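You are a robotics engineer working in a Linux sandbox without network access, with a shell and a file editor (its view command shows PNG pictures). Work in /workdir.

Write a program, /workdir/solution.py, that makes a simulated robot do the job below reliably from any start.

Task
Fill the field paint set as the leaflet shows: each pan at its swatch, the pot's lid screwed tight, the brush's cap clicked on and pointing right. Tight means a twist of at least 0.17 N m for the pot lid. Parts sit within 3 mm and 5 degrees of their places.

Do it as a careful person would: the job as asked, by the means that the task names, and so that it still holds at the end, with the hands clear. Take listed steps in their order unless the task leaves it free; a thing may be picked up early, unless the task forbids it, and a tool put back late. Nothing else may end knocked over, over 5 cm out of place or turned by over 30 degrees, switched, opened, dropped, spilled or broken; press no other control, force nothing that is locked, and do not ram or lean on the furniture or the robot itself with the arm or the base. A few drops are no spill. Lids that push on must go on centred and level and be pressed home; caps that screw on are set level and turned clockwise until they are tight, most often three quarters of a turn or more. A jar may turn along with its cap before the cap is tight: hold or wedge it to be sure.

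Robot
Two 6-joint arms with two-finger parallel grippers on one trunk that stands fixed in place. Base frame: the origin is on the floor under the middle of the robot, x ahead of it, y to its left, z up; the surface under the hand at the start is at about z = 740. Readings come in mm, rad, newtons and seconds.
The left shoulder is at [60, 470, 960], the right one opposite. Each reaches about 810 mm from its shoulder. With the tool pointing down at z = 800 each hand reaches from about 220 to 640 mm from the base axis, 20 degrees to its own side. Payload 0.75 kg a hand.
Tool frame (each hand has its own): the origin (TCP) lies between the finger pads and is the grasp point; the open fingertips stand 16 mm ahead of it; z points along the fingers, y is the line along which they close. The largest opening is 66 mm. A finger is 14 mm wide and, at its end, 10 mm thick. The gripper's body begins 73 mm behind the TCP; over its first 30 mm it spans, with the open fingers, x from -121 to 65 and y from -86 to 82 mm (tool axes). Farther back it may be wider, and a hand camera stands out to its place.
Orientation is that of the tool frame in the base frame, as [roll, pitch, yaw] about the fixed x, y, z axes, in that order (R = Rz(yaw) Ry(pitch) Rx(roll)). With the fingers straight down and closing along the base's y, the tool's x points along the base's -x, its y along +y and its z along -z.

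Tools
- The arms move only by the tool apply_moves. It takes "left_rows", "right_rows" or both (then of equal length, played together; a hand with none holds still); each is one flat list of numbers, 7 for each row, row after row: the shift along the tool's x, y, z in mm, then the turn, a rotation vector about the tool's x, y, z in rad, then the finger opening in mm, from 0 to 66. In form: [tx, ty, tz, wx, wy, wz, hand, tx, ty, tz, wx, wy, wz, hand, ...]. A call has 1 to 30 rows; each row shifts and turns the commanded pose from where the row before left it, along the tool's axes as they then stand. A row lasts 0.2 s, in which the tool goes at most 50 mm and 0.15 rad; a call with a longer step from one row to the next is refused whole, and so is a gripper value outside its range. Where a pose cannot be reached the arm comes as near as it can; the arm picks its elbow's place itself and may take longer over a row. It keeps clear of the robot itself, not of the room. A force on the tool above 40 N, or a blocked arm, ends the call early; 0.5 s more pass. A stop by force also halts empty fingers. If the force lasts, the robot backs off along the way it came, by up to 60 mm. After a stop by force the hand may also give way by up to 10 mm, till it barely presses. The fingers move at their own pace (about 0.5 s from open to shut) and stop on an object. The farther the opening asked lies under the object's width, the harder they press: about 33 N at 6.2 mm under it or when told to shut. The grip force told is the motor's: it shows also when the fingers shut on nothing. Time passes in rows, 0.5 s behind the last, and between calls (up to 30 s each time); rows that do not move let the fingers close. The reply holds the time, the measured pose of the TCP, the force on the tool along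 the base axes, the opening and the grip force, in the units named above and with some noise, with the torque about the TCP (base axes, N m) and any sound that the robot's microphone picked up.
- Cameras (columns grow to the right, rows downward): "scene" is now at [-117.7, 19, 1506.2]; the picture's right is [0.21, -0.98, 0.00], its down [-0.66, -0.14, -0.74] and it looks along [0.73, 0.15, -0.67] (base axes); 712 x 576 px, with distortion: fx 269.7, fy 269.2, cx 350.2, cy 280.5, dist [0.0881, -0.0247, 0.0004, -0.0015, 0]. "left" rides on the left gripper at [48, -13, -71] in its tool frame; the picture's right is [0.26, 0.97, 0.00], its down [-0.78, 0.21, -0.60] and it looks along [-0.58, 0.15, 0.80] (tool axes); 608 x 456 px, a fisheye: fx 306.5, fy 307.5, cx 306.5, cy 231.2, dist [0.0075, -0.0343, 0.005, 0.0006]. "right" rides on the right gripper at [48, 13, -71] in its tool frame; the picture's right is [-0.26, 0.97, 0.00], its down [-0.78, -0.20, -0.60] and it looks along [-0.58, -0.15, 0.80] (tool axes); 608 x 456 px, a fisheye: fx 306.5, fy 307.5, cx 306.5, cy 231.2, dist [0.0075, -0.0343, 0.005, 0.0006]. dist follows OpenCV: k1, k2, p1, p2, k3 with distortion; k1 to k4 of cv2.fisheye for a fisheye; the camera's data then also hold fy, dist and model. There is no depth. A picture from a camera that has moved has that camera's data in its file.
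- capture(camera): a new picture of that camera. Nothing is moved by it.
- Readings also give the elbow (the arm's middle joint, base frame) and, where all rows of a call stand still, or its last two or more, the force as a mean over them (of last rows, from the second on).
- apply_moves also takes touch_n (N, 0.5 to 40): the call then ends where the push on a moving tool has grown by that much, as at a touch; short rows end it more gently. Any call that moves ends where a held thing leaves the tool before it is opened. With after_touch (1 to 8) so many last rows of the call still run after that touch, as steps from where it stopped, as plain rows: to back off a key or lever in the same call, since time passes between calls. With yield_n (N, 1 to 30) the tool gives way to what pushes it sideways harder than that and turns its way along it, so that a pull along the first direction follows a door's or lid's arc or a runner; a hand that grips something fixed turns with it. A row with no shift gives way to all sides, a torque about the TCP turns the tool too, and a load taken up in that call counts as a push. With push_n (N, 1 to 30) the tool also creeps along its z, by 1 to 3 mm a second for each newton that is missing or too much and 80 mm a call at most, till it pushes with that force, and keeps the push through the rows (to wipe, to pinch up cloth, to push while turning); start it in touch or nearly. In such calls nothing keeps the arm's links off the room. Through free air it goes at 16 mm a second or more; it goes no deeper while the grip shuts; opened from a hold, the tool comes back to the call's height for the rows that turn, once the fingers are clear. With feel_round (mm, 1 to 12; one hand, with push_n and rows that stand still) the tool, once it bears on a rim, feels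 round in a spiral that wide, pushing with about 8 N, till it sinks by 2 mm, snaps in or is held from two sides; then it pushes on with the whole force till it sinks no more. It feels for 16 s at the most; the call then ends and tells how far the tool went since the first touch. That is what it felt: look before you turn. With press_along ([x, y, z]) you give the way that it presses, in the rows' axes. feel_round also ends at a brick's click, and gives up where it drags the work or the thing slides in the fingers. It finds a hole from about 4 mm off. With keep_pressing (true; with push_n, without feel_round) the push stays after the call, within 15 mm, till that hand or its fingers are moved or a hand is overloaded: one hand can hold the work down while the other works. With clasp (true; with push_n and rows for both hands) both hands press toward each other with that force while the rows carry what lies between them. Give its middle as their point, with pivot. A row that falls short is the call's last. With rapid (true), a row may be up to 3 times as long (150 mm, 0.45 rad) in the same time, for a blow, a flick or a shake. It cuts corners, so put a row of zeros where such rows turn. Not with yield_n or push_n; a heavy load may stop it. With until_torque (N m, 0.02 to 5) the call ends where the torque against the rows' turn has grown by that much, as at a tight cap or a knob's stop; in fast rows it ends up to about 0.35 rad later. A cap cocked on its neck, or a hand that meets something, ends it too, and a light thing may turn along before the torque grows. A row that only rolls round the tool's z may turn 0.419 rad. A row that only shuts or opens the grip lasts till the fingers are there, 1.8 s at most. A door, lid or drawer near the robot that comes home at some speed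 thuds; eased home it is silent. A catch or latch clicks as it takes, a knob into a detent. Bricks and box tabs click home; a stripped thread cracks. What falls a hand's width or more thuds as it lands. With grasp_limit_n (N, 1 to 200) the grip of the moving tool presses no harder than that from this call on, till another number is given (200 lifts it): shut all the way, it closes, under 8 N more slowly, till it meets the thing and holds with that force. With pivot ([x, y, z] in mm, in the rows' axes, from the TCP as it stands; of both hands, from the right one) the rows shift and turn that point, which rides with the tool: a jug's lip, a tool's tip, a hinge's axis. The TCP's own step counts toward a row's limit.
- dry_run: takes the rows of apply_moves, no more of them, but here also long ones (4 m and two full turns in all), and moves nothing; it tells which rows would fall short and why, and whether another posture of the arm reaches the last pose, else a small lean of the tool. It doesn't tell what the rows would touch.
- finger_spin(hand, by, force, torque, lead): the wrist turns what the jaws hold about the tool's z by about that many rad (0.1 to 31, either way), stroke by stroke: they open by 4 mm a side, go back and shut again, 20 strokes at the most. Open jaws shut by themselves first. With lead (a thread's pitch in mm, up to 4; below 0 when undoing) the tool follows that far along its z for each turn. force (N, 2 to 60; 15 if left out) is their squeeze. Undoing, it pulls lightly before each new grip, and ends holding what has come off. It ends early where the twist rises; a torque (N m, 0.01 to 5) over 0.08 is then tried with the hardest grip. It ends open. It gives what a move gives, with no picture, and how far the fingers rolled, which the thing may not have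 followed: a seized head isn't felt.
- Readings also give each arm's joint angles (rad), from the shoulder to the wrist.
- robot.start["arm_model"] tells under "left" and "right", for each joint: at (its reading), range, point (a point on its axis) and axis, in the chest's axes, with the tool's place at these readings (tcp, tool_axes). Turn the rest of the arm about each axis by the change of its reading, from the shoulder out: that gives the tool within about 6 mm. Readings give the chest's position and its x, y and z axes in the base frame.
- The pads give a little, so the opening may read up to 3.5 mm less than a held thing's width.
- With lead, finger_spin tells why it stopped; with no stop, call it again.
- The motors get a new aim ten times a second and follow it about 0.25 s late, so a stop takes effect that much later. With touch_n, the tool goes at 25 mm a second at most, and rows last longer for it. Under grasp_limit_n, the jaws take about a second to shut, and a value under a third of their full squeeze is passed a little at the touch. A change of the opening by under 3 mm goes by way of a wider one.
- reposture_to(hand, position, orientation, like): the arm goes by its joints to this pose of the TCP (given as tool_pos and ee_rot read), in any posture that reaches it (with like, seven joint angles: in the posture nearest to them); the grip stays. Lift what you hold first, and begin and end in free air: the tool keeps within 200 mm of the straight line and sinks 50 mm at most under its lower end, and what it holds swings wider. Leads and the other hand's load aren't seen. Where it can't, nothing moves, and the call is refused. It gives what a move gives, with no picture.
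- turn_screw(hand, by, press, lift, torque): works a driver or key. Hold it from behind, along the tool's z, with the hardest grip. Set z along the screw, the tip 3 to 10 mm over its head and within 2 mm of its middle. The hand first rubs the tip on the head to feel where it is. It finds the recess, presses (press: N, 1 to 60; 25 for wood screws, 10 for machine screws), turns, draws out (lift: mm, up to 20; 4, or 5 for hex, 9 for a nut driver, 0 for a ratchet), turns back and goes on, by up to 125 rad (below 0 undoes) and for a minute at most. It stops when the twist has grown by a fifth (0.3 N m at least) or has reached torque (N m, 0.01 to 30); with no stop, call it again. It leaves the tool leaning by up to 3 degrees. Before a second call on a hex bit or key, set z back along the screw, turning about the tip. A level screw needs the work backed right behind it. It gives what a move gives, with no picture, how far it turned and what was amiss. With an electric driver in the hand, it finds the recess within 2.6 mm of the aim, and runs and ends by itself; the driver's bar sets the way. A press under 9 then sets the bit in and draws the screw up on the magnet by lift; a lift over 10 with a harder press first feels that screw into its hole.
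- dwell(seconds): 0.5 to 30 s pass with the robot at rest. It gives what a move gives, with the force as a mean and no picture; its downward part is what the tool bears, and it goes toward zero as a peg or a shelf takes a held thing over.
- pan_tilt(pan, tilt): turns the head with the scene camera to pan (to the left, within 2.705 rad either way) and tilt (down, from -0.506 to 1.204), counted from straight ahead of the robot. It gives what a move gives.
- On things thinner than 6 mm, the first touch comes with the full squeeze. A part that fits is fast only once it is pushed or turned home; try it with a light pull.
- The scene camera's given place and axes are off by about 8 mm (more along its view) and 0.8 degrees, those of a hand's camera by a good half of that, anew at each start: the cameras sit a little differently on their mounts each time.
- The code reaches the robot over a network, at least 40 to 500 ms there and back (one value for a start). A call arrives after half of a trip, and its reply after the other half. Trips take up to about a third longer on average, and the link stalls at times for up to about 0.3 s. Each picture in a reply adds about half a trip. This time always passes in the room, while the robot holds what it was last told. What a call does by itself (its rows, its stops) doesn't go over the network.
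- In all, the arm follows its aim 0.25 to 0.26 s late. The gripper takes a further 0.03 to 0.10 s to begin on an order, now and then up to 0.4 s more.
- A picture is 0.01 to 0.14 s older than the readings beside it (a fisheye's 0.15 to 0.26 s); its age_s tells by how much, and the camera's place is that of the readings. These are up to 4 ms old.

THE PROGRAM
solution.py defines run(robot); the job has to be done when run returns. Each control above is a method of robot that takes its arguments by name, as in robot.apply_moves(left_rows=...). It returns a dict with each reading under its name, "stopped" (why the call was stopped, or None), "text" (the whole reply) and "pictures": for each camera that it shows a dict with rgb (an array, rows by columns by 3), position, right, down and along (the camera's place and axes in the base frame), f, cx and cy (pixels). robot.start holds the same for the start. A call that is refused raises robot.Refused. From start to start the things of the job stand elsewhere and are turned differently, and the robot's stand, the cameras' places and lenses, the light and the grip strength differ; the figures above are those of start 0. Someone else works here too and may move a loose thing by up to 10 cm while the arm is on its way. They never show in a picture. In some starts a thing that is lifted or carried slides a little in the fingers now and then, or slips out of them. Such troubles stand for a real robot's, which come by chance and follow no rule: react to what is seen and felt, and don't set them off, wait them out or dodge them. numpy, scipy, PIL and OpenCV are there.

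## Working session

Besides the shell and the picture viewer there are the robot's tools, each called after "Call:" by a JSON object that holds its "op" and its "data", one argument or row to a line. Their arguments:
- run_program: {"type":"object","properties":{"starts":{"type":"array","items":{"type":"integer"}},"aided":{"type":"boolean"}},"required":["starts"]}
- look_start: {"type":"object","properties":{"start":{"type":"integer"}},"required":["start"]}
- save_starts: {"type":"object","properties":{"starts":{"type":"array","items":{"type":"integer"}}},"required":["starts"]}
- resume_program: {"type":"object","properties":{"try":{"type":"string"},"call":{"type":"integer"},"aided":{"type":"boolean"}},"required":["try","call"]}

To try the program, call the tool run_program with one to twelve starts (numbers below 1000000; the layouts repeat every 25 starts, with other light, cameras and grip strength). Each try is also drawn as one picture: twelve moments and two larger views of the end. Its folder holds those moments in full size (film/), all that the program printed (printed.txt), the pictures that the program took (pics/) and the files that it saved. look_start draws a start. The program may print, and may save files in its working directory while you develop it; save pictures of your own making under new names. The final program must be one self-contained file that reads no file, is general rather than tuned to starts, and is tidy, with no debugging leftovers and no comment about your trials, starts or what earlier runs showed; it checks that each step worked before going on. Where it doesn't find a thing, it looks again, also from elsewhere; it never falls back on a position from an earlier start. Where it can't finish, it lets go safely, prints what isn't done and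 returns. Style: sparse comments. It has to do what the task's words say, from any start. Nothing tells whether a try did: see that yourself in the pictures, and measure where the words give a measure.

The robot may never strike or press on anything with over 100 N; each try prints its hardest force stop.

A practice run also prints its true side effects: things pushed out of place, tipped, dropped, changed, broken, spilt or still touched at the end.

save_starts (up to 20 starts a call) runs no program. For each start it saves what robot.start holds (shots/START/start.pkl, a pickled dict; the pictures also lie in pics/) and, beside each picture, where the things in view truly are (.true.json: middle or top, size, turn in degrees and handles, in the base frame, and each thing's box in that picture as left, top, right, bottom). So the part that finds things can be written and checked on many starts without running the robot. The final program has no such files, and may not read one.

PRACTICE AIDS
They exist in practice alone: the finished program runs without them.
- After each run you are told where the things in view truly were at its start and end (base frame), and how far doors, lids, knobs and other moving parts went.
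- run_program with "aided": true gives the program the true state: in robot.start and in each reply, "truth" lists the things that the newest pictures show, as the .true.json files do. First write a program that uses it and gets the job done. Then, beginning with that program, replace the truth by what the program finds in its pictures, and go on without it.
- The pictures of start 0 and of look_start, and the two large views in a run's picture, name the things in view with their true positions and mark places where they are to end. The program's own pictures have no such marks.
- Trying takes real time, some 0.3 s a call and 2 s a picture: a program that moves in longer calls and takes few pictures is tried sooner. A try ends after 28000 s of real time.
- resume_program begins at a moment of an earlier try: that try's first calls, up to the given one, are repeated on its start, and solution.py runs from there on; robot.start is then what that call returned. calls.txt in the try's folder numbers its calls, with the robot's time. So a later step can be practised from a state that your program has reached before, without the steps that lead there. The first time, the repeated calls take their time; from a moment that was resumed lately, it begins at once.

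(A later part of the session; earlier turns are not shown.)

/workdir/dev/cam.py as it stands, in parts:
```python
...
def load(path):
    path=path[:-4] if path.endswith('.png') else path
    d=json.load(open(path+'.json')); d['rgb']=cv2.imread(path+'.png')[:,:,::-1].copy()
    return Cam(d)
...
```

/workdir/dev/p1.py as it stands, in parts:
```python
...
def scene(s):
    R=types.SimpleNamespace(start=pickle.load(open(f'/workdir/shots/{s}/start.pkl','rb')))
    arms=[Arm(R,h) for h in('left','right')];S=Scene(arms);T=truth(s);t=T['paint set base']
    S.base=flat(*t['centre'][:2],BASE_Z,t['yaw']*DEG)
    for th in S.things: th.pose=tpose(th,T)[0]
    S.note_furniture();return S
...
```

```bash
cd /workdir/dev; cat src/e_things.py
```

```text
# ---------------------------------------------------------------- the loose things

PIXEL = 1.5
WAYS = np.array([(-1.0, 1), (-1, -1), (1, 1), (1, -1)])


def level_picture(view, z):
    """The picture as a plan at height z: its logarithm, where it is free, and each pixel's place."""
    spans = [np.arange(max(low, at - 240), min(high, at + 240), PIXEL) for (low, high), at in zip(FIELD, view.eye)]
    places = np.stack(np.meshgrid(*spans, [z]), -1)[:, :, 0]
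    if min(places.shape[:2]) < 80:
        return None
    pixels = view.project(places)
    free = view.covers(places) & (sample(view.free, pixels, cv2.INTER_NEAREST) > 0)
    return (np.log(sample(view.image, pixels) + 8), free, places) if free.sum() > 1000 else None


def ridges(plan):
    return np.minimum(cv2.morphologyEx(plan[..., 2], cv2.MORPH_TOPHAT, np.ones((5, 5))), 0.2)


def colours_at(view, pose, **spans):
    """Hue, saturation and value of the picture on a grid of a thing's points."""
    colours = sample(view.image, view.project(carry(pose, grid_of(**spans)[:, :3])))
    return cv2.cvtColor(colours[None] / 255, cv2.COLOR_RGB2HSV)[0].T


def oblongs(view, mask, size):
    """Level poses for the mask's blobs that are about as large as the top of a box."""
    for _, blob in blobs(mask & (view.free > 0), 25):
        border = max(cv2.findContours(blob.astype(np.uint8), cv2.RETR_EXTERNAL, cv2.CHAIN_APPROX_NONE)[0], key=len)
        points = view.on_level(border[:, 0], MAT_Z + size[2])[:, :2].astype(np.float32)
        centre, sides, angle = cv2.minAreaRect(points)
        shares = np.sort(sides) / size[:2]
        if 0.6 < shares.min() and shares.max() < 1.27 and cv2.contourArea(points) > 0.65 * np.prod(sides):
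            yield flat(*centre, MAT_Z + size[2] / 2, (angle + 90 * (sides[0] > sides[1])) * DEG)


class Thing:
    """A part of the set, with its looks, the ways to hold it and its place in the base.

    period is the turn about z that leaves it the same, or 0 if any does; bite is how far above
    its bottom the fingertips end; headings are those from which the jaws can take it.
    """
    period, faint, flat_top, bite, rise, let_go = np.pi, 4.0, True, 7.0, 2.7, 7.0
    floors, tilts = (MAT_Z, TABLE_Z, BASE_Z - DEPTH, BASE_Z), [(0, 0)]
    headings, leans = np.arange(4) * np.pi / 2, np.array([-16, -8, 0, 8, 16, 24, 31, 38, 45]) * DEG

    def __init__(self):
        self.pose = self.held = None
        self.placed = False
        if self.name in HOLLOWS:
            self.seat = flat(*HOLLOWS[self.name][:2], self.size[2] / 2 - DEPTH)
            self.room = np.array(HOLLOWS[self.name][2:])

    @property
    def solid(self):
        return corners(self.size)

    @property
    def box(self):
        low, high = self.solid.min(0), self.solid.max(0)
        return self.pose @ frame((low + high) / 2), high - low, not self.period

    @property
    def turns(self):
        return np.array([flat(0, 0, 0, yaw) for yaw in np.arange(0, 6.2, self.period or np.pi / 8)])

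    def grips(self):
        """Hand poses in the thing's frame."""
        return np.array([flat(0, 0, 0, heading) @ frame((3 * np.tan(lean), 0, self.bite - self.size[2] / 2 + 4 * abs(np.sin(lean))),
                                                        pointing(0, lean)) for heading in self.headings for lean in self.leans])

    def widths(self, grips):
        return np.where(np.abs(grips[..., 0, 1]) > 0.7, *self.size[:2])

    def corner(self, way):
        return np.r_[(way if self.period else unit(way)) * self.size[:2] / 2, -self.size[2] / 2]

    def tipped(self, way, inset, depth):
        """Its pose in the base, tipped so that a bottom corner leads into the hollow, inset from the walls."""
        lead = self.corner(way)[:2] * 2 / self.size[:2]
        slope = lead * self.rise / self.size[:2]
        rotation = turn((-slope[1], slope[0], 0))
        place = np.r_[self.seat[:2, 3] + lead * (self.room / 2 - inset), -depth]
        return frame(place - rotation @ self.corner(way), rotation)

    def ways(self, scene):
        return WAYS

    def arrival(self, way):
        return self.tipped(way, 0.5, 3.5)

    def meets(self, scene):
        """The things that the hand may come close to as this one goes in."""
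        return [self]

    def awkwardness(self, grips):
        return (np.maximum(0, slant(grips) - 0.35) / 0.12) ** 2

    def fit(self, view, guess, spread, reaches=(5, 3, 2, 2), free=None, start=None):
        return Fit(view, self.edges, guess, spread, reaches, free, start, self.faint)

    def looks_right(self, view, pose):
        return True

    def guesses(self, view, base):
        """Where a plan of the picture is most like the thing's pattern."""
        level = level_picture(view, MAT_Z + self.size[2] - 2)
        if level is None:
            return
        plan, free, places = level
        feature = self.feature(plan).astype(np.float32)
        weight = cv2.blur(free.astype(np.float32), (41, 41)) + 1e-6
        feature = cv2.GaussianBlur(np.where(free, feature, cv2.blur(feature * free, (41, 41)) / weight), (0, 0), 1)
        half = int(norm(self.size[:2]) / 2 / PIXEL) + 7
        x, y = np.meshgrid(*[np.arange(-half, half + 1) * PIXEL] * 2)
        yaws = np.arange(0, np.pi if self.period else 0.01, 5 / self.size.max())
        patterns = [self.pattern(x * np.cos(yaw) + y * np.sin(yaw), y * np.cos(yaw) - x * np.sin(yaw)) for yaw in yaws]
        scores = np.array([cv2.filter2D(feature, -1, pattern.astype(np.float32)) for pattern in patterns])
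        best = scores.max(0) * free
        least = 0.5 * best.max()
        for _ in range(4):
            row, column = np.unravel_index(best.argmax(), best.shape)
            guess = flat(*places[row, column, :2], MAT_Z + self.size[2] / 2, yaws[scores[:, row, column].argmax()])
            if best[row, column] > least and self.looks_right(view, guess):
                yield from [guess, guess @ flat(0, 0, 0, np.pi)][:1 + (self.period > np.pi)]
            cv2.circle(best, (int(column), int(row)), 12, 0, -1)

    def settle(self, view, guess, base):
        """The best fit near a guess: level on the surface under it, or else aslant."""
        top = np.array([0, 0, self.size[2] / 2 * self.flat_top])
        pixel = view.project(carry(guess, top))

        def resting(floor, tilt=(0, 0)):
            rotation = turn(UP * yaw_of(guess)) @ turn((*tilt, 0))
            return frame(view.on_level(pixel, floor + self.size[2] / 2 + top[2]) - rotation @ top, rotation)

        floors = [floor for floor in self.floors if (floor > MAT_Z + 10) == on_base(base, resting(floor))] or self.floors[:1]
        fits = [self.fit(view, resting(floor), (5, 5, 1.2, 0.008, 0.008, 0.15), (7, 5, 3, 2, 2)) for floor in floors]
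        vague = (norm(view.eye - guess[:3, 3]) / 450) ** 2
        level = max(fits, key=lambda fit: fit.quality + vague * (fit is fits[0]))
        if not 0.25 < level.quality < 0.85:
            return level
        fits = [self.fit(view, resting(np.mean(floors[:2]) + 2, tilt), (5, 5, 4, 0.1, 0.1, 0.15), (8, 5, 4, 3, 2, 2))
                for tilt in self.tilts]
        return max([level] + fits, key=lambda fit: fit.quality + max(0.12, vague) * (fit is level))

    def accepts(self, view, fit):
        place = fit.pose[:3, 3]
        return (fit.share > 0.72 and fit.share * fit.seen > 0.62 and TABLE_Z - 5 < place[2] < BASE_Z + 50
                and view.covers(place) and self.looks_right(view, fit.pose))

    def find(self, view, base):
        """The fit of the thing wherever this picture shows it, or None."""
        fits = [self.settle(view, guess, base) for guess in self.guesses(view, base)]
        return max((fit for fit in fits if self.accepts(view, fit)), key=lambda fit: fit.quality * fit.seen, default=None)


def contrast(inside, around):
    """A pattern that sums to the difference between two regions."""
    around = around & ~inside
    return inside / inside.sum() - around / around.sum()


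class Pan(Thing):
    size = np.array([19.0, 30.0, 13.0])
    paint = (17.15, 28.15)
    faint = 12.0

    def __init__(self, colour):
        self.name, self.colour = f'{colour} pan', colour
        super().__init__()

    def ways(self, scene):
        """Toward a filled neighbour, so that the raised side hangs over an empty slot."""
        after = scene.pans[scene.pans.index(self) + 1:][:1]
        return WAYS[2:] if after and after[0].placed else WAYS[:2]

    def awkwardness(self, grips):
        return super().awkwardness(grips) + 4 * (self.widths(grips) < 25)

    def fit(self, view, guess, spread, reaches=(5, 3, 2, 2), free=None, start=None):
        middle = view.project(carry(guess if start is None else start, grid_of(x=(-3, 0, 3), y=(-6, 0, 6), z=(6.5,))[:, :3]))
        lack = 256 - np.median(sample(view.image, middle), 0)
        edges = rectangle(0, 0, 6.5, *self.paint, lack / lack.sum(), step=1.5)
        return Fit(view, lambda eye: edges, guess, spread, reaches, free, start, self.faint)

    def guesses(self, view, base):
        for guess in oblongs(view, view.paints[self.colour], self.size):
            below = view.on_level(view.project(carry(guess, (0, 0, 6.5))), BASE_Z)
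            if norm(carry(base, SWATCHES) - below, axis=1).min() > 7:
                yield guess


class Eraser(Thing):
    name, size = 'eraser', np.array([24.0, 35.8, 14.0])
    tilts = [(0.42, 0), (-0.42, 0), (0, 0.42), (0, -0.42)]

    def edges(self, eye):
        top = rectangle(0, 0, 6.1, *(self.size[:2] - 0.2), DARKER, step=2, trim=2.5)
        near = (np.cross(top[:, 3:6], UP) * unit(eye - top[:, :3])).sum(1) > 0.08
        return np.vstack([outline(corners(self.size - 4), eye, 2), top[near]])

    def guesses(self, view, base):
        """Grey patches that are smooth within an edge."""
        smooth = np.log(cv2.GaussianBlur(view.image, (0, 0), 1.0) + 8)
        slope = norm([cv2.Sobel(smooth, -1, *order, scale=1 / 8) for order in ((1, 0), (0, 1))], axis=(0, 3))
        grey, found = np.ptp(smooth, axis=-1) < 0.4, []
        for limit in (0.012, 0.018, 0.027, 0.04, 0.06):
            for guess in oblongs(view, grey & (slope < limit), self.size):
                if view.covers(guess[:3, 3]) and all(apart(guess, other) > 3 for other in found):
                    found.append(guess)
        return found

    def looks_right(self, view, pose):
        _, saturation, value = colours_at(view, pose, x=(-6, 0, 6), y=(-11, -4, 4, 11), z=[7])
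        colours = [np.log(sample(view.image, view.project(carry(pose, ring(0, 0, 7, radius)[:, :3]))) + 8) for radius in (7, 30)]
        blueness = [np.median(colour[:, 2] - colour[:, 1]) for colour in colours]
        return np.median(saturation) < 0.33 and value.std() < 0.07 * value.mean() and blueness[0] > blueness[1] + 0.025


class Plate(Thing):
    name, size = 'mixing plate', np.array([85.0, 48.0, 14.0])
    tilts = [(0.15, 0), (-0.15, 0), (0, 0.15), (0, -0.15)]
    headings = (0, np.pi)
    inner = np.vstack([rectangle(0, 0, 7, 79.1, 42.3, BRIGHTER, trim=5)]
                      + [line((x + 1.4 * side, -21 * side, 3.9), (x + 1.4 * side, 21 * side, 3.9), DARKER, trim=3)
                         for x in (-14, 14) for side in (1, -1)])
    shell = (corners((76.5, 39.5, 0))[::2, None] + drum((5.7, 3), (-5.7, 2.1))[::3]).reshape(-1, 3)
    feature = staticmethod(ridges)

    def edges(self, eye):
        return np.vstack([self.inner, outline(self.shell, eye, 1.3, step=3)])

    @staticmethod
    def pattern(x, y):
        whole = (abs(x) < 44) & (abs(y) < 25.5)
        return contrast(whole & ((abs(x) > 38) | (abs(y) > 19.5) | (abs(abs(x) - 14) < 3)), whole)


class Pot(Thing):
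    name, size, period = 'pot', np.array([42.0, 42.0, 40.0]), 0
    bite, rise, headings = 22.0, 4.5, np.arange(16) * np.pi / 8
    mouth = ring(0, 0, 20, 16.45, BRIGHTER)
    solid = drum((-20, 21), (8, 21), (20, 18.4))
    shell = drum((-18.6, 19.6), (7.6, 19.6), (18.6, 16.95))
    feature = staticmethod(ridges)

    def edges(self, eye):
        return np.vstack([self.mouth, outline(self.shell, eye, 1.4, step=2.5)])

    @staticmethod
    def pattern(x, y):
        return contrast(abs(np.hypot(x, y) - 17.5) < 2.5, np.hypot(x, y) < 24)


class Lid(Thing):
    name, size, period, faint = 'lid', np.array([44.5, 44.5, 12.0]), 0, 8.0
    bite, headings = 3.0, Pot.headings
    solid = drum((-6, 22.25), (3.5, 22.25), (6, 19.75))

    def edges(self, eye):
        return outline(self.solid, eye, 0, BRIGHTER)

    @staticmethod
    def feature(plan):
        return -plan.max(-1)

    @staticmethod
    def pattern(x, y):
        return contrast(np.hypot(x, y) < 21, np.hypot(x, y) < 31)

    def looks_right(self, view, pose):
        _, saturation, value = colours_at(view, pose, x=(-11, 0, 11), y=(-11, 0, 11), z=[6])
        return np.median(saturation) < 0.4 and value.max() < 0.55 * view.brightness and value.std() < 0.03


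class Rod(Thing):
    period, flat_top = 2 * np.pi, False
    floors = (MAT_Z + 8.3, MAT_Z, TABLE_Z, BASE_Z - 6, BASE_Z)


class Brush(Rod):
    """Its pose is that of the handle's middle, with x toward the bristles."""
    name, size = 'brush', np.array([70.3, 11.4, 11.4])
    handle = drum((-35.1, 3.9), (-33.4, 5.62), (34.5, 5.62), (35.1, 5), axis=0)
    head = drum((36, 4), (48, 4), (62, 2.75), (68, 2.75), (81, 0.8), axis=0)
    solid = np.vstack([handle, head])

    def edges(self, eye):
        head = outline(self.head, eye)
        return np.vstack([outline(self.handle, eye, 0, (0.6, 0.3, -0.3)), head[(head[:, 0] > 42) & (head[:, 0] < 78)]])

    @staticmethod
    def feature(plan):
        return np.clip(plan[..., 2] - plan[..., 0], 0.15, 0.5)

    @staticmethod
    def pattern(x, y):
        return contrast((abs(x) < 35) & (abs(y) < 5.5), (abs(x) < 41) & (abs(y) < 12))

    def looks_right(self, view, pose):
        hue, saturation, _ = colours_at(view, pose, x=range(-30, 31, 5))
        return np.mean((abs(hue - 220) < 35) & (saturation > 0.15)) > 0.8


class Cap(Rod):
    """Its x runs from the mouth to the shut end."""
    name, size = 'cap', np.array([54.4, 11.4, 11.4])
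    solid = drum((-27.2, 5.6), (25, 5.6), (26.5, 4.9), (27.2, 3.4), axis=0)

    def edges(self, eye):
        return outline(self.solid, eye, 0, (-0.3, 0, 0.7), step=1.5)

    @staticmethod
    def feature(plan):
        return np.clip(plan[..., 1] - plan[..., 2], 0.5, 1.0)

    @staticmethod
    def pattern(x, y):
        return contrast((abs(x) < 26) & (abs(y) < 5.5), (abs(x) < 33) & (abs(y) < 12))

    def looks_right(self, view, pose):
        hue, saturation, _ = colours_at(view, pose, x=range(-21, 22, 3))
        return np.mean((abs(hue - 45) < 15) & (saturation > 0.45)) > 0.8
```

```bash
cd /workdir/dev; cat src/f_scene.py; cat build.py hooks.py x4.py; cat p1.py draw.py truth.py
```

```text
# ---------------------------------------------------------------- what stands where, and what is in reach

PLAY = 9.0
HOVER = 40.0
HOPELESS = 60.0
FINGER_POINTS = np.array([(-5 - 0.35 * back + across * (10 + 0.56 * back), side * (0.08 * back + out * (2 + 0.34 * back)), -back)
                          for back, side, across, out in product((0, 4, 9, 15, 22, 30, 40, 52, 66), (1, -1), (0, 0.5, 1), (0, 1))])
FINGER_SIDES = np.array([(0, side / 2, 0) for _, side, _ in product(range(9), (1, -1), range(6))])
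BODY_POINTS = grid_of(x=np.linspace(-126, 64, 8), y=np.linspace(-88, 88, 7), z=(-86, -120))[:, :3]


def hand_points(hands, openings):
    """Points all over the hand, for each of its poses and openings."""
    jaws = FINGER_POINTS + FINGER_SIDES * np.broadcast_to(openings, len(hands))[:, None, None]
    points = np.concatenate([jaws, np.broadcast_to(BODY_POINTS, (len(hands), *BODY_POINTS.shape))], 1)
    return points @ hands[:, :3, :3].transpose(0, 2, 1) + hands[:, None, :3, 3]


def gaps(points, box):
    """How far points lie outside a box or an upright cylinder."""
    pose, size, is_round = box
    local = np.abs(carry(inv(pose), points))
    out = local - size / 2
    if is_round:
        out = np.stack([norm(local[..., :2], axis=-1) - size[0] / 2, out[..., 2]], -1)
    return norm(np.maximum(out, 0), axis=-1) + np.minimum(out.max(-1), 0)


class Scene:
    """What is known of the table, and the choice of grips and places that follows from it."""

    def __init__(self, arms):
        self.arms = arms
        self.pans = [Pan(colour) for colour in HUES]
        self.eraser, self.plate, self.pot, self.lid, self.brush, self.cap = Eraser(), Plate(), Pot(), Lid(), Brush(), Cap()
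        self.things = self.pans + [self.eraser, self.plate, self.pot, self.lid, self.brush, self.cap]
        self.base = self.mat = None
        self.fixtures = []

    def standing(self, *ignored):
        return [thing for thing in self.things if thing.pose is not None and thing.held is None and thing not in ignored]

    def boxes(self, *ignored):
        return [(raised(self.base, -9), BASE_SIZE, False)] + self.fixtures + [thing.box for thing in self.standing(*ignored)]

    def move_base(self, pose):
        for thing in self.standing():
            if thing.placed:
                thing.pose = pose @ inv(self.base) @ thing.pose
        self.base = pose

    def note_furniture(self):
        """The mat lies at least under what stands level on it, the rods' rests under them, the leaflet behind it all."""
        level = [thing for thing in self.standing(self.plate, self.eraser) if thing.box[0][2, 3] - thing.size[2] / 2 > MAT_Z - 4]
        points = np.vstack([carry(self.base, corners(BASE_SIZE))] + [carry(thing.pose, thing.solid) for thing in level])
        self.mat = cv2.convexHull(points[:, :2].astype(np.float32))
        self.fixtures.append((frame((points[:, 0].max() + 140, self.base[1, 3], 900)), np.array([100, 500, 320]), False))
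        for rod, places in ((self.brush, (-26, 26)), (self.cap, (-21, 21))):
            if rod.pose is not None:
                self.fixtures += [(rod.pose @ frame((x, 0, -7)), np.array([6, 23, 14]), False) for x in places]

    def clearances(self, points, ignored=(), floor=MAT_Z):
        """For each set of points, its distance from each obstacle."""
        return np.stack([points[..., 2].min(-1) - floor] + [gaps(points, box).min(-1) for box in self.boxes(*ignored)], -1)

    def effort(self, arm, hands, openings, ignored=(), floor=MAT_Z):
        """A cost for each of these poses: it grows as the arm nears its limits or the hand nears things."""
        cost = np.full(len(hands), np.inf)
        stretch = np.maximum(arm.chain.stretch(hands), arm.chain.stretch(frame(UP * HOVER) @ hands))
        near = np.flatnonzero(stretch < arm.chain.reach - 10)
        if len(near):
            q = arm.postures(hands[near])
            points = hand_points(hands[near], np.broadcast_to(openings, len(hands))[near])
            cost[near] = ((np.maximum(0, stretch[near] - arm.chain.reach + 45) / 15) ** 2 + (q[:, 5] / 2.2) ** 4
                          + (np.maximum(0, 0.7 - q[:, 4]) / 0.2) ** 2 + (slant(hands[near]) / 0.4) ** 2
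                          + (10 * np.exp(-self.clearances(points, ignored, floor) / 1.8)).sum(-1))
        return np.nan_to_num(cost, nan=np.inf, posinf=np.inf)

    def taking(self, arm, thing, pose, grips):
        floor = min(MAT_Z, carry(pose, thing.solid)[:, 2].min()) - 2
        return self.effort(arm, pose @ grips, thing.widths(grips) + PLAY, [thing], floor)

    def seating(self, arm, thing, grips, widths):
        """For each grip, the least cost of putting the thing in its place, and that place's turn and way."""
        choices = list(product(thing.turns, thing.ways(self)))
        hands = np.array([self.base @ thing.arrival(way) @ spin @ grips for spin, way in choices])
        costs = self.effort(arm, hands.reshape(-1, 4, 4), np.tile(widths + thing.let_go, len(choices)), thing.meets(self))
        costs = costs.reshape(len(choices), -1) + thing.awkwardness(grips)
        return costs.min(0), [choices[i] for i in costs.argmin(0)]

    def spare_places(self, thing):
        """Free spots on the mat, those nearest to the thing's place first."""
        low, high = self.mat.min((0, 1)), self.mat.max((0, 1))
        spots = grid_of(x=np.arange(low[0], high[0], 24), y=np.arange(low[1], high[1], 24), z=[MAT_Z + thing.size[2] / 2])[:, :3]
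        radius = norm(thing.solid[:, :2], axis=1).max()
        inside = np.array([cv2.pointPolygonTest(self.mat, spot[:2], True) for spot in spots]) > min(radius, 20) - 5
        free = self.clearances(spots[:, None], [thing], 0).min(-1) > radius + 7
        return spots[inside & free]

    def plan(self, thing):
        """The arm and grip to take a thing with, and where to set it down first if one move will not do."""
        grips = thing.grips()
        widths = thing.widths(grips)
        take = {arm: self.taking(arm, thing, thing.pose, grips) + arm.detour(raised(thing.pose, HOVER) @ grips) for arm in self.arms}
        seat = {arm: self.seating(arm, thing, grips, widths)[0] for arm in self.arms}
        best = min(((costs.min(), arm, grips[costs.argmin()], None) for arm in self.arms for costs in [take[arm] + seat[arm]]),
                   key=lambda option: option[0])
        spots = self.spare_places(thing)
        for first, second in product(self.arms, repeat=2):
            least = take[first].min() + seat[second].min() + 7 + 2 * (first is not second)
            if least >= min(best[0], HOPELESS) or not len(spots):
                continue
            firsts, seconds = (np.argsort(costs)[:14] for costs in (take[first], seat[second]))
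            far = sum(np.maximum(0, norm((spots - arm.chain.shoulder)[:, :2], axis=1) - 500) ** 2 for arm in (first, second))
            for spot in spots[np.argsort(far + norm(spots - self.base[:3, 3], axis=1))[:5]]:
                for yaw in np.arange(0, thing.period or 0.1, np.pi / 8):
                    rest = flat(*spot, yaw)
                    there = np.min([self.taking(first, thing, rest @ spin, grips[firsts]) for spin in thing.turns], 0) + take[first][firsts]
                    onward = self.taking(second, thing, rest, grips[seconds]) + seat[second][seconds]
                    cost = there.min() + onward.min() + 7 + 2 * (first is not second)
                    if cost < best[0]:
                        best = cost, first, grips[firsts[there.argmin()]], rest
        if best[0] > HOPELESS:
            raise Trouble(f'no way was found to bring the {thing.name} to its place')
        return best
import sys,glob,re
src=''.join(open(f).read() for f in sorted(glob.glob('/workdir/dev/src/*.py')))
open('/workdir/dev/core.py','w').write(src)
if len(sys.argv)>1 and sys.argv[1]=='final':
    open('/workdir/solution.py','w').write(''.join(l for l in src.splitlines(True) if not l.rstrip().endswith('#dev')))
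elif len(sys.argv)>1:
    open('/workdir/solution.py','w').write(src+'\n\n'+open('/workdir/dev/hooks.py').read()+'\n\n'+open(sys.argv[1]).read())
import pickle as _pickle, time as _time, traceback as _traceback
np.set_printoptions(precision=2, suppress=True, linewidth=200)
LOG = {'calls': [], 'notes': []}
_t0 = _time.time()
_out = None


def say(*a):
    global _out
    if _out is None:
        _out = open('log.txt', 'w')
    print('%3d %4.0fs' % (len(LOG['calls']), _time.time() - _t0), *[('%.2f' % v if isinstance(v, float) else v) for v in a], file=_out, flush=True)


class Spy:
    def __init__(self, robot):
        self.robot, self.start, self.Refused = robot, robot.start, robot.Refused
        LOG['start'] = self.light(robot.start)

    @staticmethod
    def light(r):
        r = dict(r)
        r['pictures'] = {k: {a: b for a, b in p.items() if a != 'rgb'} for k, p in (r.get('pictures') or {}).items()}
        return r

    def __getattr__(self, name):
        def call(**kw):
            t = _time.time()
            try:
                r = getattr(self.robot, name)(**kw)
            except self.Refused as e:
                say('REFUSED', name, e)
                raise
            LOG['calls'].append((name, kw, self.light(r), _time.time() - t))
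            if r.get('stopped'):
                say('STOPPED', name, r['stopped'])
            return r
        return call


def note(kind, **kw):
    LOG['notes'].append((len(LOG['calls']), kind, kw))


def _arm_note(self, kind, **kw):
    note(kind, side=self.side, q=self.q.copy(), way=self.way.copy(), command=self.command.copy(), offset=self.offset.copy(), force=self.force, **kw)


Arm.note = _arm_note
_look = Arm.look


def _logged_look(self):
    v = _look(self)
    v.call = len(LOG['calls'])
    note('view', side=self.side, q=self.q.copy(), width=self.width, offset=self.offset.copy(), mount=self.mount.copy())
    return v


Arm.look = _logged_look


def logged(f):
    def run(robot):
        try:
            f(Spy(robot))
        except Exception:
            say(_traceback.format_exc())
            print(_traceback.format_exc()[-600:])
        finally:
            say('end')
            _pickle.dump(LOG, open('log.pkl', 'wb'))
    return run
def calib(robot):
    arms=[Arm(robot,h) for h in('left','right')]
    park={a.side:frame((300,s*420,930),pointing(0)) for a,s in zip(arms,(1,-1))}
    arms[1].go(park['right'])
    base=None;S=[]
    for a,s in zip(arms,(1,-1)):
        V=[]
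        for swing,lean,roll,d in((0,0,0,260),(50,10,10,210),(-50,15,-10,210),(0,25,0,170),(20,-5,-15,190)):
            p=np.array([370,0,BASE_Z]) if base is None else base[:3,3]
            a.go(a.viewpoint(p+(0,s*20,0),d,swing*s*DEG,lean*DEG,roll*s*DEG),rest=2);v=a.look();V.append(v)
            if base is None:
                f=find_base(v);base=f and f.pose
        f=a.find_fingers(V);say('fingers',f.share,f.pose[:3,3])
        for v in V:
            v=a.view(v.picture,v.q,v.width);f=find_base(v,base)
            if f: S.append((a,v.q,inv(v.pose)@f.pose))
        r=calibrate(arms,S);say('calib',len(S),a.offset/DEG,np.abs(r).max())
        base=a.chain.pose(S[-1][1]+a.offset)@a.mount@S[-1][2];say('base',base[:3,3],yaw_of(base)/DEG)
        yield a,s,arms,park,flat(*base[:2,3],BASE_Z,yaw_of(base))
        a.go(park[a.side])
def things(robot):
    T=robot.start['truth'];T=T['things'] if isinstance(T,dict) else T
    return {t['name']:t for t in T}
@logged
def run(robot):
    T=things(robot);note('truth',T=T)
    for a,s,arms,park,base in calib(robot):
        for p in((540,s*70,760),(510,s*260,760),(350,s*250,760)):
            a.go(a.viewpoint(np.array(p,float),230),rest=2);a.look();note('what',name='survey')
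        for n in (('mixing plate','pocket brush','brush cap') if s>0 else ('grey eraser','water pot','pot lid')):
            p=np.array(T[n]['centre'],float)
            try:
                if 'brush' in n: a.go(frame(p+(0,0,45),pointing(yaw_of(base)+(np.pi if base[1,0]>0 else 0),0)),rest=2)
                else: a.go(a.viewpoint(p+UP*(15 if 'water' in n else 0),145),rest=2)
                a.look();note('what',name=n)
                a.go(raised(a.pose,30))
            except Trouble as e: say(e)
from t5 import *
from truth import truth
import types
def scene(s):
    R=types.SimpleNamespace(start=pickle.load(open(f'/workdir/shots/{s}/start.pkl','rb')))
    arms=[Arm(R,h) for h in('left','right')];S=Scene(arms);T=truth(s);t=T['paint set base']
    S.base=flat(*t['centre'][:2],BASE_Z,t['yaw']*DEG)
    for th in S.things: th.pose=tpose(th,T)[0]
    S.note_furniture();return S
if __name__=='__main__':
  for s in range(int(sys.argv[1]),25,2):
    S=scene(s);out='';t0=time.time()
    for th in S.things[:12]:
        for k in range(4):
            try: c,a,g,rest=S.plan(th)
            except Trouble: out+=' FAIL';break
            out+=f" {th.name[:2] if k==0 else '>'}{a.side[0].upper()}{slant(g)/DEG:.0f}:{c:.0f}"+('w' if th in S.pans and th.widths(g)<25 else '')
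            if rest is None: break
            th.pose=rest
        th.pose=S.base@th.seat;th.placed=True
    print(s,out,f'{time.time()-t0:.0f}s',flush=True)
import cv2,numpy as np
from core import *
def show(view,fits=(),scale=2,crop=None,free=None,label='',pts=(),gamma=1):
    im=255*(view.image[:,:,::-1]/255)**gamma
    f=view.free if free is None else free
    im=im.astype(np.uint8).copy()
    x0,y0,x1,y1=crop or (0,0,608,456)
    x0,y0=max(0,int(x0)),max(0,int(y0));x1,y1=min(608,int(x1)),min(456,int(y1))
    im=cv2.resize(im[y0:y1,x0:x1],None,fx=scale,fy=scale,interpolation=cv2.INTER_CUBIC)
    fm=cv2.resize(f[y0:y1,x0:x1],(im.shape[1],im.shape[0]),interpolation=cv2.INTER_NEAREST)
    cv2.drawContours(im,cv2.findContours(fm,cv2.RETR_LIST,cv2.CHAIN_APPROX_NONE)[0],-1,(255,0,255),1)
    def dot(u,c,r=1.5): cv2.circle(im,tuple((((u-[x0,y0]+0.5)*scale-0.5)*8).round().astype(int).tolist()),int(r*8),c,-1,cv2.LINE_AA,3)
    for fit in fits:
        if fit is None or not hasattr(fit,'edges'): continue
        for u,g in zip(view.project(carry(fit.pose,fit.edges[:,:3])),fit.good): dot(u,(0,200,0) if g else (0,0,255),1.2)
    for p in pts:
        for u in view.project(np.atleast_2d(p)): dot(u,(255,255,0),1.2)
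    im=im[::-1,::-1].copy()
    cv2.putText(im,label,(4,14),0,0.5,(0,0,0),3);cv2.putText(im,label,(4,14),0,0.5,(0,255,255),1)
    return im
def around(view,p,r):
    u=view.project(np.array(p,float));u=np.clip(u,r,[608-r,456-r]);return (u[0]-r,u[1]-r,u[0]+r,u[1]+r)
def sheet(ims,cols,out='/workdir/dev/img/a.png'):
    H=max(i.shape[0] for i in ims);W=max(i.shape[1] for i in ims);S=np.zeros(((len(ims)+cols-1)//cols*H,cols*W,3),np.uint8)
    for k,i in enumerate(ims): S[k//cols*H:k//cols*H+i.shape[0],k%cols*W:k%cols*W+i.shape[1]]=i
    cv2.imwrite(out,S)
np.set_printoptions(precision=2,suppress=True,linewidth=170)
import pickle,glob
class Run:
    def __init__(s,name):
        s.dir=sorted(glob.glob(f'/workdir/runs/{name}*'))[0];s.log=pickle.load(open(s.dir+'/log.pkl','rb'));s.start=s.log['start']
        s.arms={h:Arm(s,h) for h in('left','right')}
        s.views={n-(s.log['calls'][n-1][0]!='capture'):kw for n,k,kw in s.log['notes'] if k=='view'}
        F=sorted((f for f in glob.glob(s.dir+'/pics/*.png') if not f.split('/')[-1].startswith('000')),key=lambda f:int(f.split('/')[-1].split('_')[0]))
        s.files=dict(zip([i+1 for i,c in enumerate(s.log['calls']) if c[0]=='capture'],F))
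    def notes(s,kind): return [(n,kw) for n,k,kw in s.log['notes'] if k==kind]
    def view(s,n,final=False):
        kw=s.views[n];a=s.arms[kw['side']];src=[k for k in s.views.values() if k['side']==kw['side']][-1] if final else kw
        a.offset,a.mount=src['offset'],src['mount']
        pic=dict(s.log['calls'][n-1][2]['pictures'][kw['side']]);pic['rgb']=cv2.imread(s.files[n])[:,:,::-1]
        v=a.view(pic,kw['q'],kw['width']);v.hand=v.pose@inv(a.mount);v.call=n;return v
import json,glob,pickle
def truth(s):
    th={}
    for f in glob.glob(f'/workdir/shots/{s}/pics/*.true.json'):
        for t in json.load(open(f))['things']:
            th[t['name']]=t
    return th
if __name__=='__main__':
  for s in range(25):
    th=truth(s)
    f=lambda n:(lambda t:f"{t['centre'][0]:.0f},{t['centre'][1]:.0f} y{t['yaw']:.0f}"+(f" T{t['tilt']}" if t['tilt'] not in(0,90) else ''))(th[n]) if n in th else '?'
    print(s,len(th),'|'.join(n.split()[-1]+' '+f(n) for n in ['paint set base','mixing plate','grey eraser','water pot','pot lid','pocket brush','brush cap']))
    odd=[(n,t['centre'],t['tilt']) for n,t in th.items() if 'pan' in n and (t['tilt']!=0 or t['centre'][2]!=757)]
    if odd: print('    ',odd)
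    P=[t['centre'] for n,t in th.items() if 'pan' in n]
    import numpy as np
    P=np.array(P); D=np.linalg.norm(P[:,None]-P[None],axis=2)+np.eye(len(P))*999
    print('      pans x',P[:,0].min(),P[:,0].max(),'y',P[:,1].min(),P[:,1].max(),'mind',D.min().round())
```

```bash
cd /workdir/dev; cat t5.py | head -30; export OMP_NUM_THREADS=1 OPENBLAS_NUM_THREADS=1; python truth.py; python -c "
import json,glob
f=glob.glob('/workdir/shots/0/pics/*scene.true.json')[0]
d=json.load(open(f))
print([k for k in d])
for t in d['things']: print({k:v for k,v in t.items() if k!='box'})
"
```

```text
from draw import *
import sys,time
NM={'eraser':'grey eraser','mixing plate':'mixing plate','pot':'water pot','lid':'pot lid','brush':'pocket brush','cap':'brush cap'}
def tpose(th,T):
    t=T[NM.get(th.name) or th.name.replace(' pan',' full pan')];c=np.array(t['centre'],float);yaw=t['yaw']*DEG
    if th.name in('brush','cap'):
        yaw+=np.pi/2
        if th.name=='brush': c-=22*np.array([np.cos(yaw),np.sin(yaw),0])
    return flat(*c,yaw),t['tilt']%90
def data(starts=(0,3,4,8,13,15,16,22)):
    for s in starts:
        R=Run(f'013_start{s}');T=R.notes('truth')[0][1]['T'];V=[R.view(n,True) for n in sorted(R.views)]
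        t=T['paint set base'];W={}
        for v in V:
            if v.arm.side not in W and (b:=find_base(v)): W[v.arm.side]=flat(*b.pose[:2,3],0,yaw_of(b.pose))@inv(flat(*t['centre'][:2],0,t['yaw']*DEG))
        yield s,T,V,W
if __name__=='__main__':
  TH=[eval(n+'()') if n!='Pan' else None for n in sys.argv[1].split(',')]
  if None in TH: TH=[Pan(c) for c in HUES]
  stat={};ims=[]
  for s,T,V,W in data():
    for th in TH:
        P0,tilt=tpose(th,T);row=''
        for v in V:
            P=W[v.arm.side]@P0;t0=time.time();f=th.find(v,W[v.arm.side]@flat(*T['paint set base']['centre'][:2],BASE_Z,T['paint set base']['yaw']*DEG));stat.setdefault('T',[]).append(time.time()-t0)
            d=norm(v.eye-P[:3,3]);vis=(sample(v.free,v.project(carry(P,corners(th.size))),cv2.INTER_NEAREST)>0).all() and v.covers(P[:3,3])[0] and d<280 and (v.eye[2]-P[2,3])/d>.55
            if f is None: c='-' if vis else ' '
            else:
                e=inv(P)@f.pose;c='X' if norm(e[:3,3])>25 else 'y' if th.period and abs(wrap(yaw_of(e),th.period))>.2 else 't' if abs(tilt_of(f.pose)/DEG-tilt)>7 else 'z' if abs(f.pose[2,3]-P[2,3])>5 else 'o'
            if c in sys.argv[2]: ims.append(show(v,[f],scale=1.8,crop=around(v,(f.pose if f else P)[:3,3],60),label=f'{s} {v.call} {c} {d:.0f} '+(f'{f.share:.2f} {tilt_of(f.pose)/DEG:.0f} {f.pose[2,3]-P[2,3]:.0f}' if f else '')))
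0 16 base 390,81 y-94|plate 375,401 y130 T7|eraser 576,-49 y-95|pot 373,-153 y171|lid 457,-166 y62|brush 390,241 y-94|cap 389,306 y-94
      pans x 502.0 597.0 y -99.0 202.0 mind 51.0
1 16 base 390,-10 y-90|plate 547,215 y85|eraser 540,-267 y165|pot 319,-225 y109|lid 414,-255 y-45|brush 378,149 y-90|cap 372,214 y-90
      pans x 446.0 587.0 y -158.0 94.0 mind 52.0
2 16 base 391,-69 y-92|plate 508,234 y131 T9|eraser 539,-351 y147|pot 290,-306 y116|lid 435,-241 y49|brush 384,91 y-92|cap 381,156 y-92
      pans x 518.0 610.0 y -224.0 56.0 mind 45.0
3 16 base 384,-23 y-92|plate 484,262 y34 T12|eraser 538,-306 y-22|pot 317,-202 y-8|lid 385,-192 y-2|brush 379,137 y-92|cap 375,202 y-92
      pans x 495.0 579.0 y -160.0 115.0 mind 52.0
4 16 base 349,-88 y94|plate 417,259 y145 T10|eraser 575,45 y-163|pot 350,-279 y-38|lid 451,-240 y-88|brush 362,117 y-88|cap 354,182 y-88
      pans x 459.0 575.0 y -213.0 98.0 mind 51.0
5 16 base 389,57 y-91|plate 471,331 y117|eraser 394,-232 y-146 T23|pot 337,-185 y163|lid 439,-131 y-105|brush 380,216 y-91|cap 375,281 y-91
      pans x 510.0 604.0 y -98.0 166.0 mind 46.0
6 16 base 376,-7 y-89|plate 383,315 y-58 T7|eraser 320,-279 y78|pot 344,-208 y-89|lid 429,-234 y0|brush 361,152 y-89|cap 354,217 y-89
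      pans x 504.0 598.0 y -188.0 131.0 mind 52.0
7 16 base 371,-6 y-89|plate 538,240 y12|eraser 557,-256 y171|pot 310,-183 y129|lid 437,-253 y-133|brush 356,153 y-89|cap 349,217 y-89
      pans x 487.0 582.0 y -153.0 94.0 mind 47.0
8 16 base 340,-60 y-90|plate 434,242 y-170 T12|eraser 369,-349 y45 T23|pot 282,-253 y-8|lid 441,-278 y2|brush 328,99 y-90|cap 322,164 y-90
      pans x 456.0 564.0 y -219.0 51.0 mind 47.0
9 16 base 340,-71 y-89|plate 559,171 y-38|eraser 479,-311 y14|pot 345,-275 y45|lid 409,-270 y-89|brush 325,88 y-89|cap 318,153 y-89
      pans x 468.0 536.0 y -216.0 35.0 mind 39.0
10 16 base 388,-30 y-88|plate 401,262 y36 T12|eraser 533,-220 y-22|pot 375,-265 y104|lid 448,-186 y-164|brush 372,129 y-88|cap 364,194 y-88
      pans x 504.0 603.0 y -161.0 78.0 mind 51.0
11 16 base 390,-10 y-90|plate 335,303 y129 T8|eraser 302,-229 y-84|pot 371,-194 y-93|lid 434,-257 y-158|brush 378,149 y-90|cap 372,214 y-90
      pans x 506.0 585.0 y -165.0 116.0 mind 52.0
12 16 base 340,-60 y-90|plate 557,131 y-83|eraser 464,-181 y148|pot 241,-249 y14|lid 443,-302 y-49|brush 328,99 y-90|cap 322,164 y-90
      pans x 470.0 535.0 y -195.0 44.0 mind 52.0
13 16 base 340,-60 y-90|plate 411,168 y-45|eraser 521,-361 y172|pot 347,-272 y81|lid 455,-286 y-106|brush 328,99 y-90|cap 322,164 y-90
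      pans x 470.0 545.0 y -213.0 44.0 mind 52.0
14 16 base 381,-5 y-92|plate 505,265 y163|eraser 523,-225 y-77|pot 311,-223 y-2|lid 406,-248 y13|brush 375,155 y-92|cap 372,220 y-92
      pans x 494.0 577.0 y -167.0 123.0 mind 42.0
15 16 base 391,-34 y-94|plate 562,228 y90|eraser 438,-334 y100 T29|pot 394,-191 y-168|lid 473,-200 y82|brush 390,126 y-94|cap 389,191 y-94
      pans x 513.0 605.0 y -186.0 61.0 mind 52.0
16 16 base 390,-10 y-90|plate 452,261 y110|eraser 282,-223 y107 T25|pot 347,-252 y85|lid 461,-259 y118|brush 378,149 y-90|cap 372,214 y-90
      pans x 506.0 593.0 y -194.0 78.0 mind 39.0
17 16 base 387,-15 y-89|plate 584,262 y66|eraser 377,-216 y-161|pot 305,-197 y-159|lid 442,-261 y-159|brush 372,144 y-89|cap 365,209 y-89
      pans x 515.0 608.0 y -162.0 93.0 mind 52.0
18 16 base 391,-15 y-93|plate 560,282 y-54 T9|eraser 600,-227 y174|pot 363,-236 y64|lid 464,-232 y0|brush 386,145 y-93|cap 384,210 y-93
      pans x 514.0 604.0 y -185.0 107.0 mind 56.0
19 16 base 340,-60 y-90|plate 519,231 y-138 T11|eraser 589,-270 y-161|pot 310,-211 y177|lid 443,-280 y111|brush 328,99 y-90|cap 322,164 y-90
      pans x 461.0 535.0 y -167.0 60.0 mind 43.0
20 16 base 342,22 y-89|plate 417,289 y143|eraser 419,-265 y-26 T25|pot 323,-146 y14|lid 413,-141 y-83|brush 328,181 y-89|cap 321,246 y-89
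      pans x 454.0 538.0 y -120.0 127.0 mind 52.0
21 16 base 374,-57 y-91|plate 329,261 y-126 T7|eraser 602,-165 y165|pot 353,-275 y-170|lid 442,-302 y72|brush 364,102 y-91|cap 359,167 y-91
      pans x 480.0 570.0 y -236.0 76.0 mind 52.0
22 16 base 385,-24 y-90|plate 495,248 y-141|eraser 611,-301 y-43|pot 302,-225 y-71|lid 450,-224 y-90|brush 373,136 y-90|cap 367,201 y-90
      pans x 504.0 609.0 y -201.0 80.0 mind 45.0
23 16 base 384,-31 y-88|plate 525,158 y-179|eraser 541,-315 y48 T23|pot 294,-272 y29|lid 440,-274 y67|brush 366,127 y-88|cap 357,192 y-88
      pans x 475.0 609.0 y -175.0 78.0 mind 47.0
24 16 base 390,40 y-90|plate 530,223 y116|eraser 607,-160 y-14|pot 354,-186 y-156|lid 481,-192 y-176|brush 378,199 y-90|cap 372,264 y-90
      pans x 510.0 585.0 y -123.0 144.0 mind 49.0
['time_s', 'things']
{'name': 'paint set base', 'centre': [390.0, 81.0, 760.0], 'size': [226.0, 170.0, 18.0], 'yaw': -94.0, 'tilt': 0, 'foot_top_z': [751.0, 769.0]}
{'name': 'yellow full pan', 'centre': [587.0, 93.0, 757.0], 'size': [19.0, 30.0, 13.0], 'yaw': -85.0, 'tilt': 0, 'foot_top_z': [751.0, 764.0]}
{'name': 'orange full pan', 'centre': [525.0, -21.0, 757.0], 'size': [19.0, 30.0, 13.0], 'yaw': 112.0, 'tilt': 0, 'foot_top_z': [751.0, 764.0]}
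{'name': 'red full pan', 'centre': [590.0, 145.0, 757.0], 'size': [19.0, 30.0, 13.0], 'yaw': -108.0, 'tilt': 0, 'foot_top_z': [751.0, 764.0]}
{'name': 'pink full pan', 'centre': [502.0, -98.0, 757.0], 'size': [19.0, 30.0, 13.0], 'yaw': -4.0, 'tilt': 0, 'foot_top_z': [751.0, 764.0]}
{'name': 'purple full pan', 'centre': [531.0, 30.0, 757.0], 'size': [19.0, 30.0, 13.0], 'yaw': -77.0, 'tilt': 0, 'foot_top_z': [751.0, 764.0]}
{'name': 'blue full pan', 'centre': [574.0, -99.0, 757.0], 'size': [19.0, 30.0, 13.0], 'yaw': 111.0, 'tilt': 0, 'foot_top_z': [751.0, 764.0]}
{'name': 'teal full pan', 'centre': [551.0, 202.0, 757.0], 'size': [19.0, 30.0, 13.0], 'yaw': -117.0, 'tilt': 0, 'foot_top_z': [751.0, 764.0]}
{'name': 'green full pan', 'centre': [597.0, 5.0, 757.0], 'size': [19.0, 30.0, 13.0], 'yaw': -91.0, 'tilt': 0, 'foot_top_z': [751.0, 764.0]}
{'name': 'brown full pan', 'centre': [524.0, 123.0, 757.0], 'size': [19.0, 30.0, 13.0], 'yaw': -90.0, 'tilt': 0, 'foot_top_z': [751.0, 764.0]}
{'name': 'mixing plate', 'centre': [375.0, 401.0, 753.0], 'size': [85.0, 48.0, 14.0], 'yaw': 130.0, 'tilt': 7, 'foot_top_z': [740.0, 766.0]}
{'name': 'grey eraser', 'centre': [576.0, -49.0, 758.0], 'size': [24.0, 36.0, 14.0], 'yaw': -95.0, 'tilt': 0, 'foot_top_z': [751.0, 765.0]}
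{'name': 'water pot', 'centre': [373.0, -153.0, 771.0], 'size': [42.0, 42.0, 40.0], 'yaw': 171.0, 'tilt': 0, 'foot_top_z': [751.0, 791.0]}
{'name': 'pocket brush', 'centre': [390.0, 241.0, 765.0], 'size': [12.0, 12.0, 116.0], 'yaw': -94.0, 'tilt': 90, 'foot_top_z': [758.0, 772.0]}
{'name': 'pot lid', 'centre': [457.0, -166.0, 757.0], 'size': [44.0, 44.0, 12.0], 'yaw': 62.0, 'tilt': 0, 'foot_top_z': [751.0, 763.0]}
{'name': 'brush cap', 'centre': [389.0, 306.0, 765.0], 'size': [12.0, 12.0, 54.0], 'yaw': -94.0, 'tilt': 90, 'foot_top_z': [758.0, 772.0]}
```

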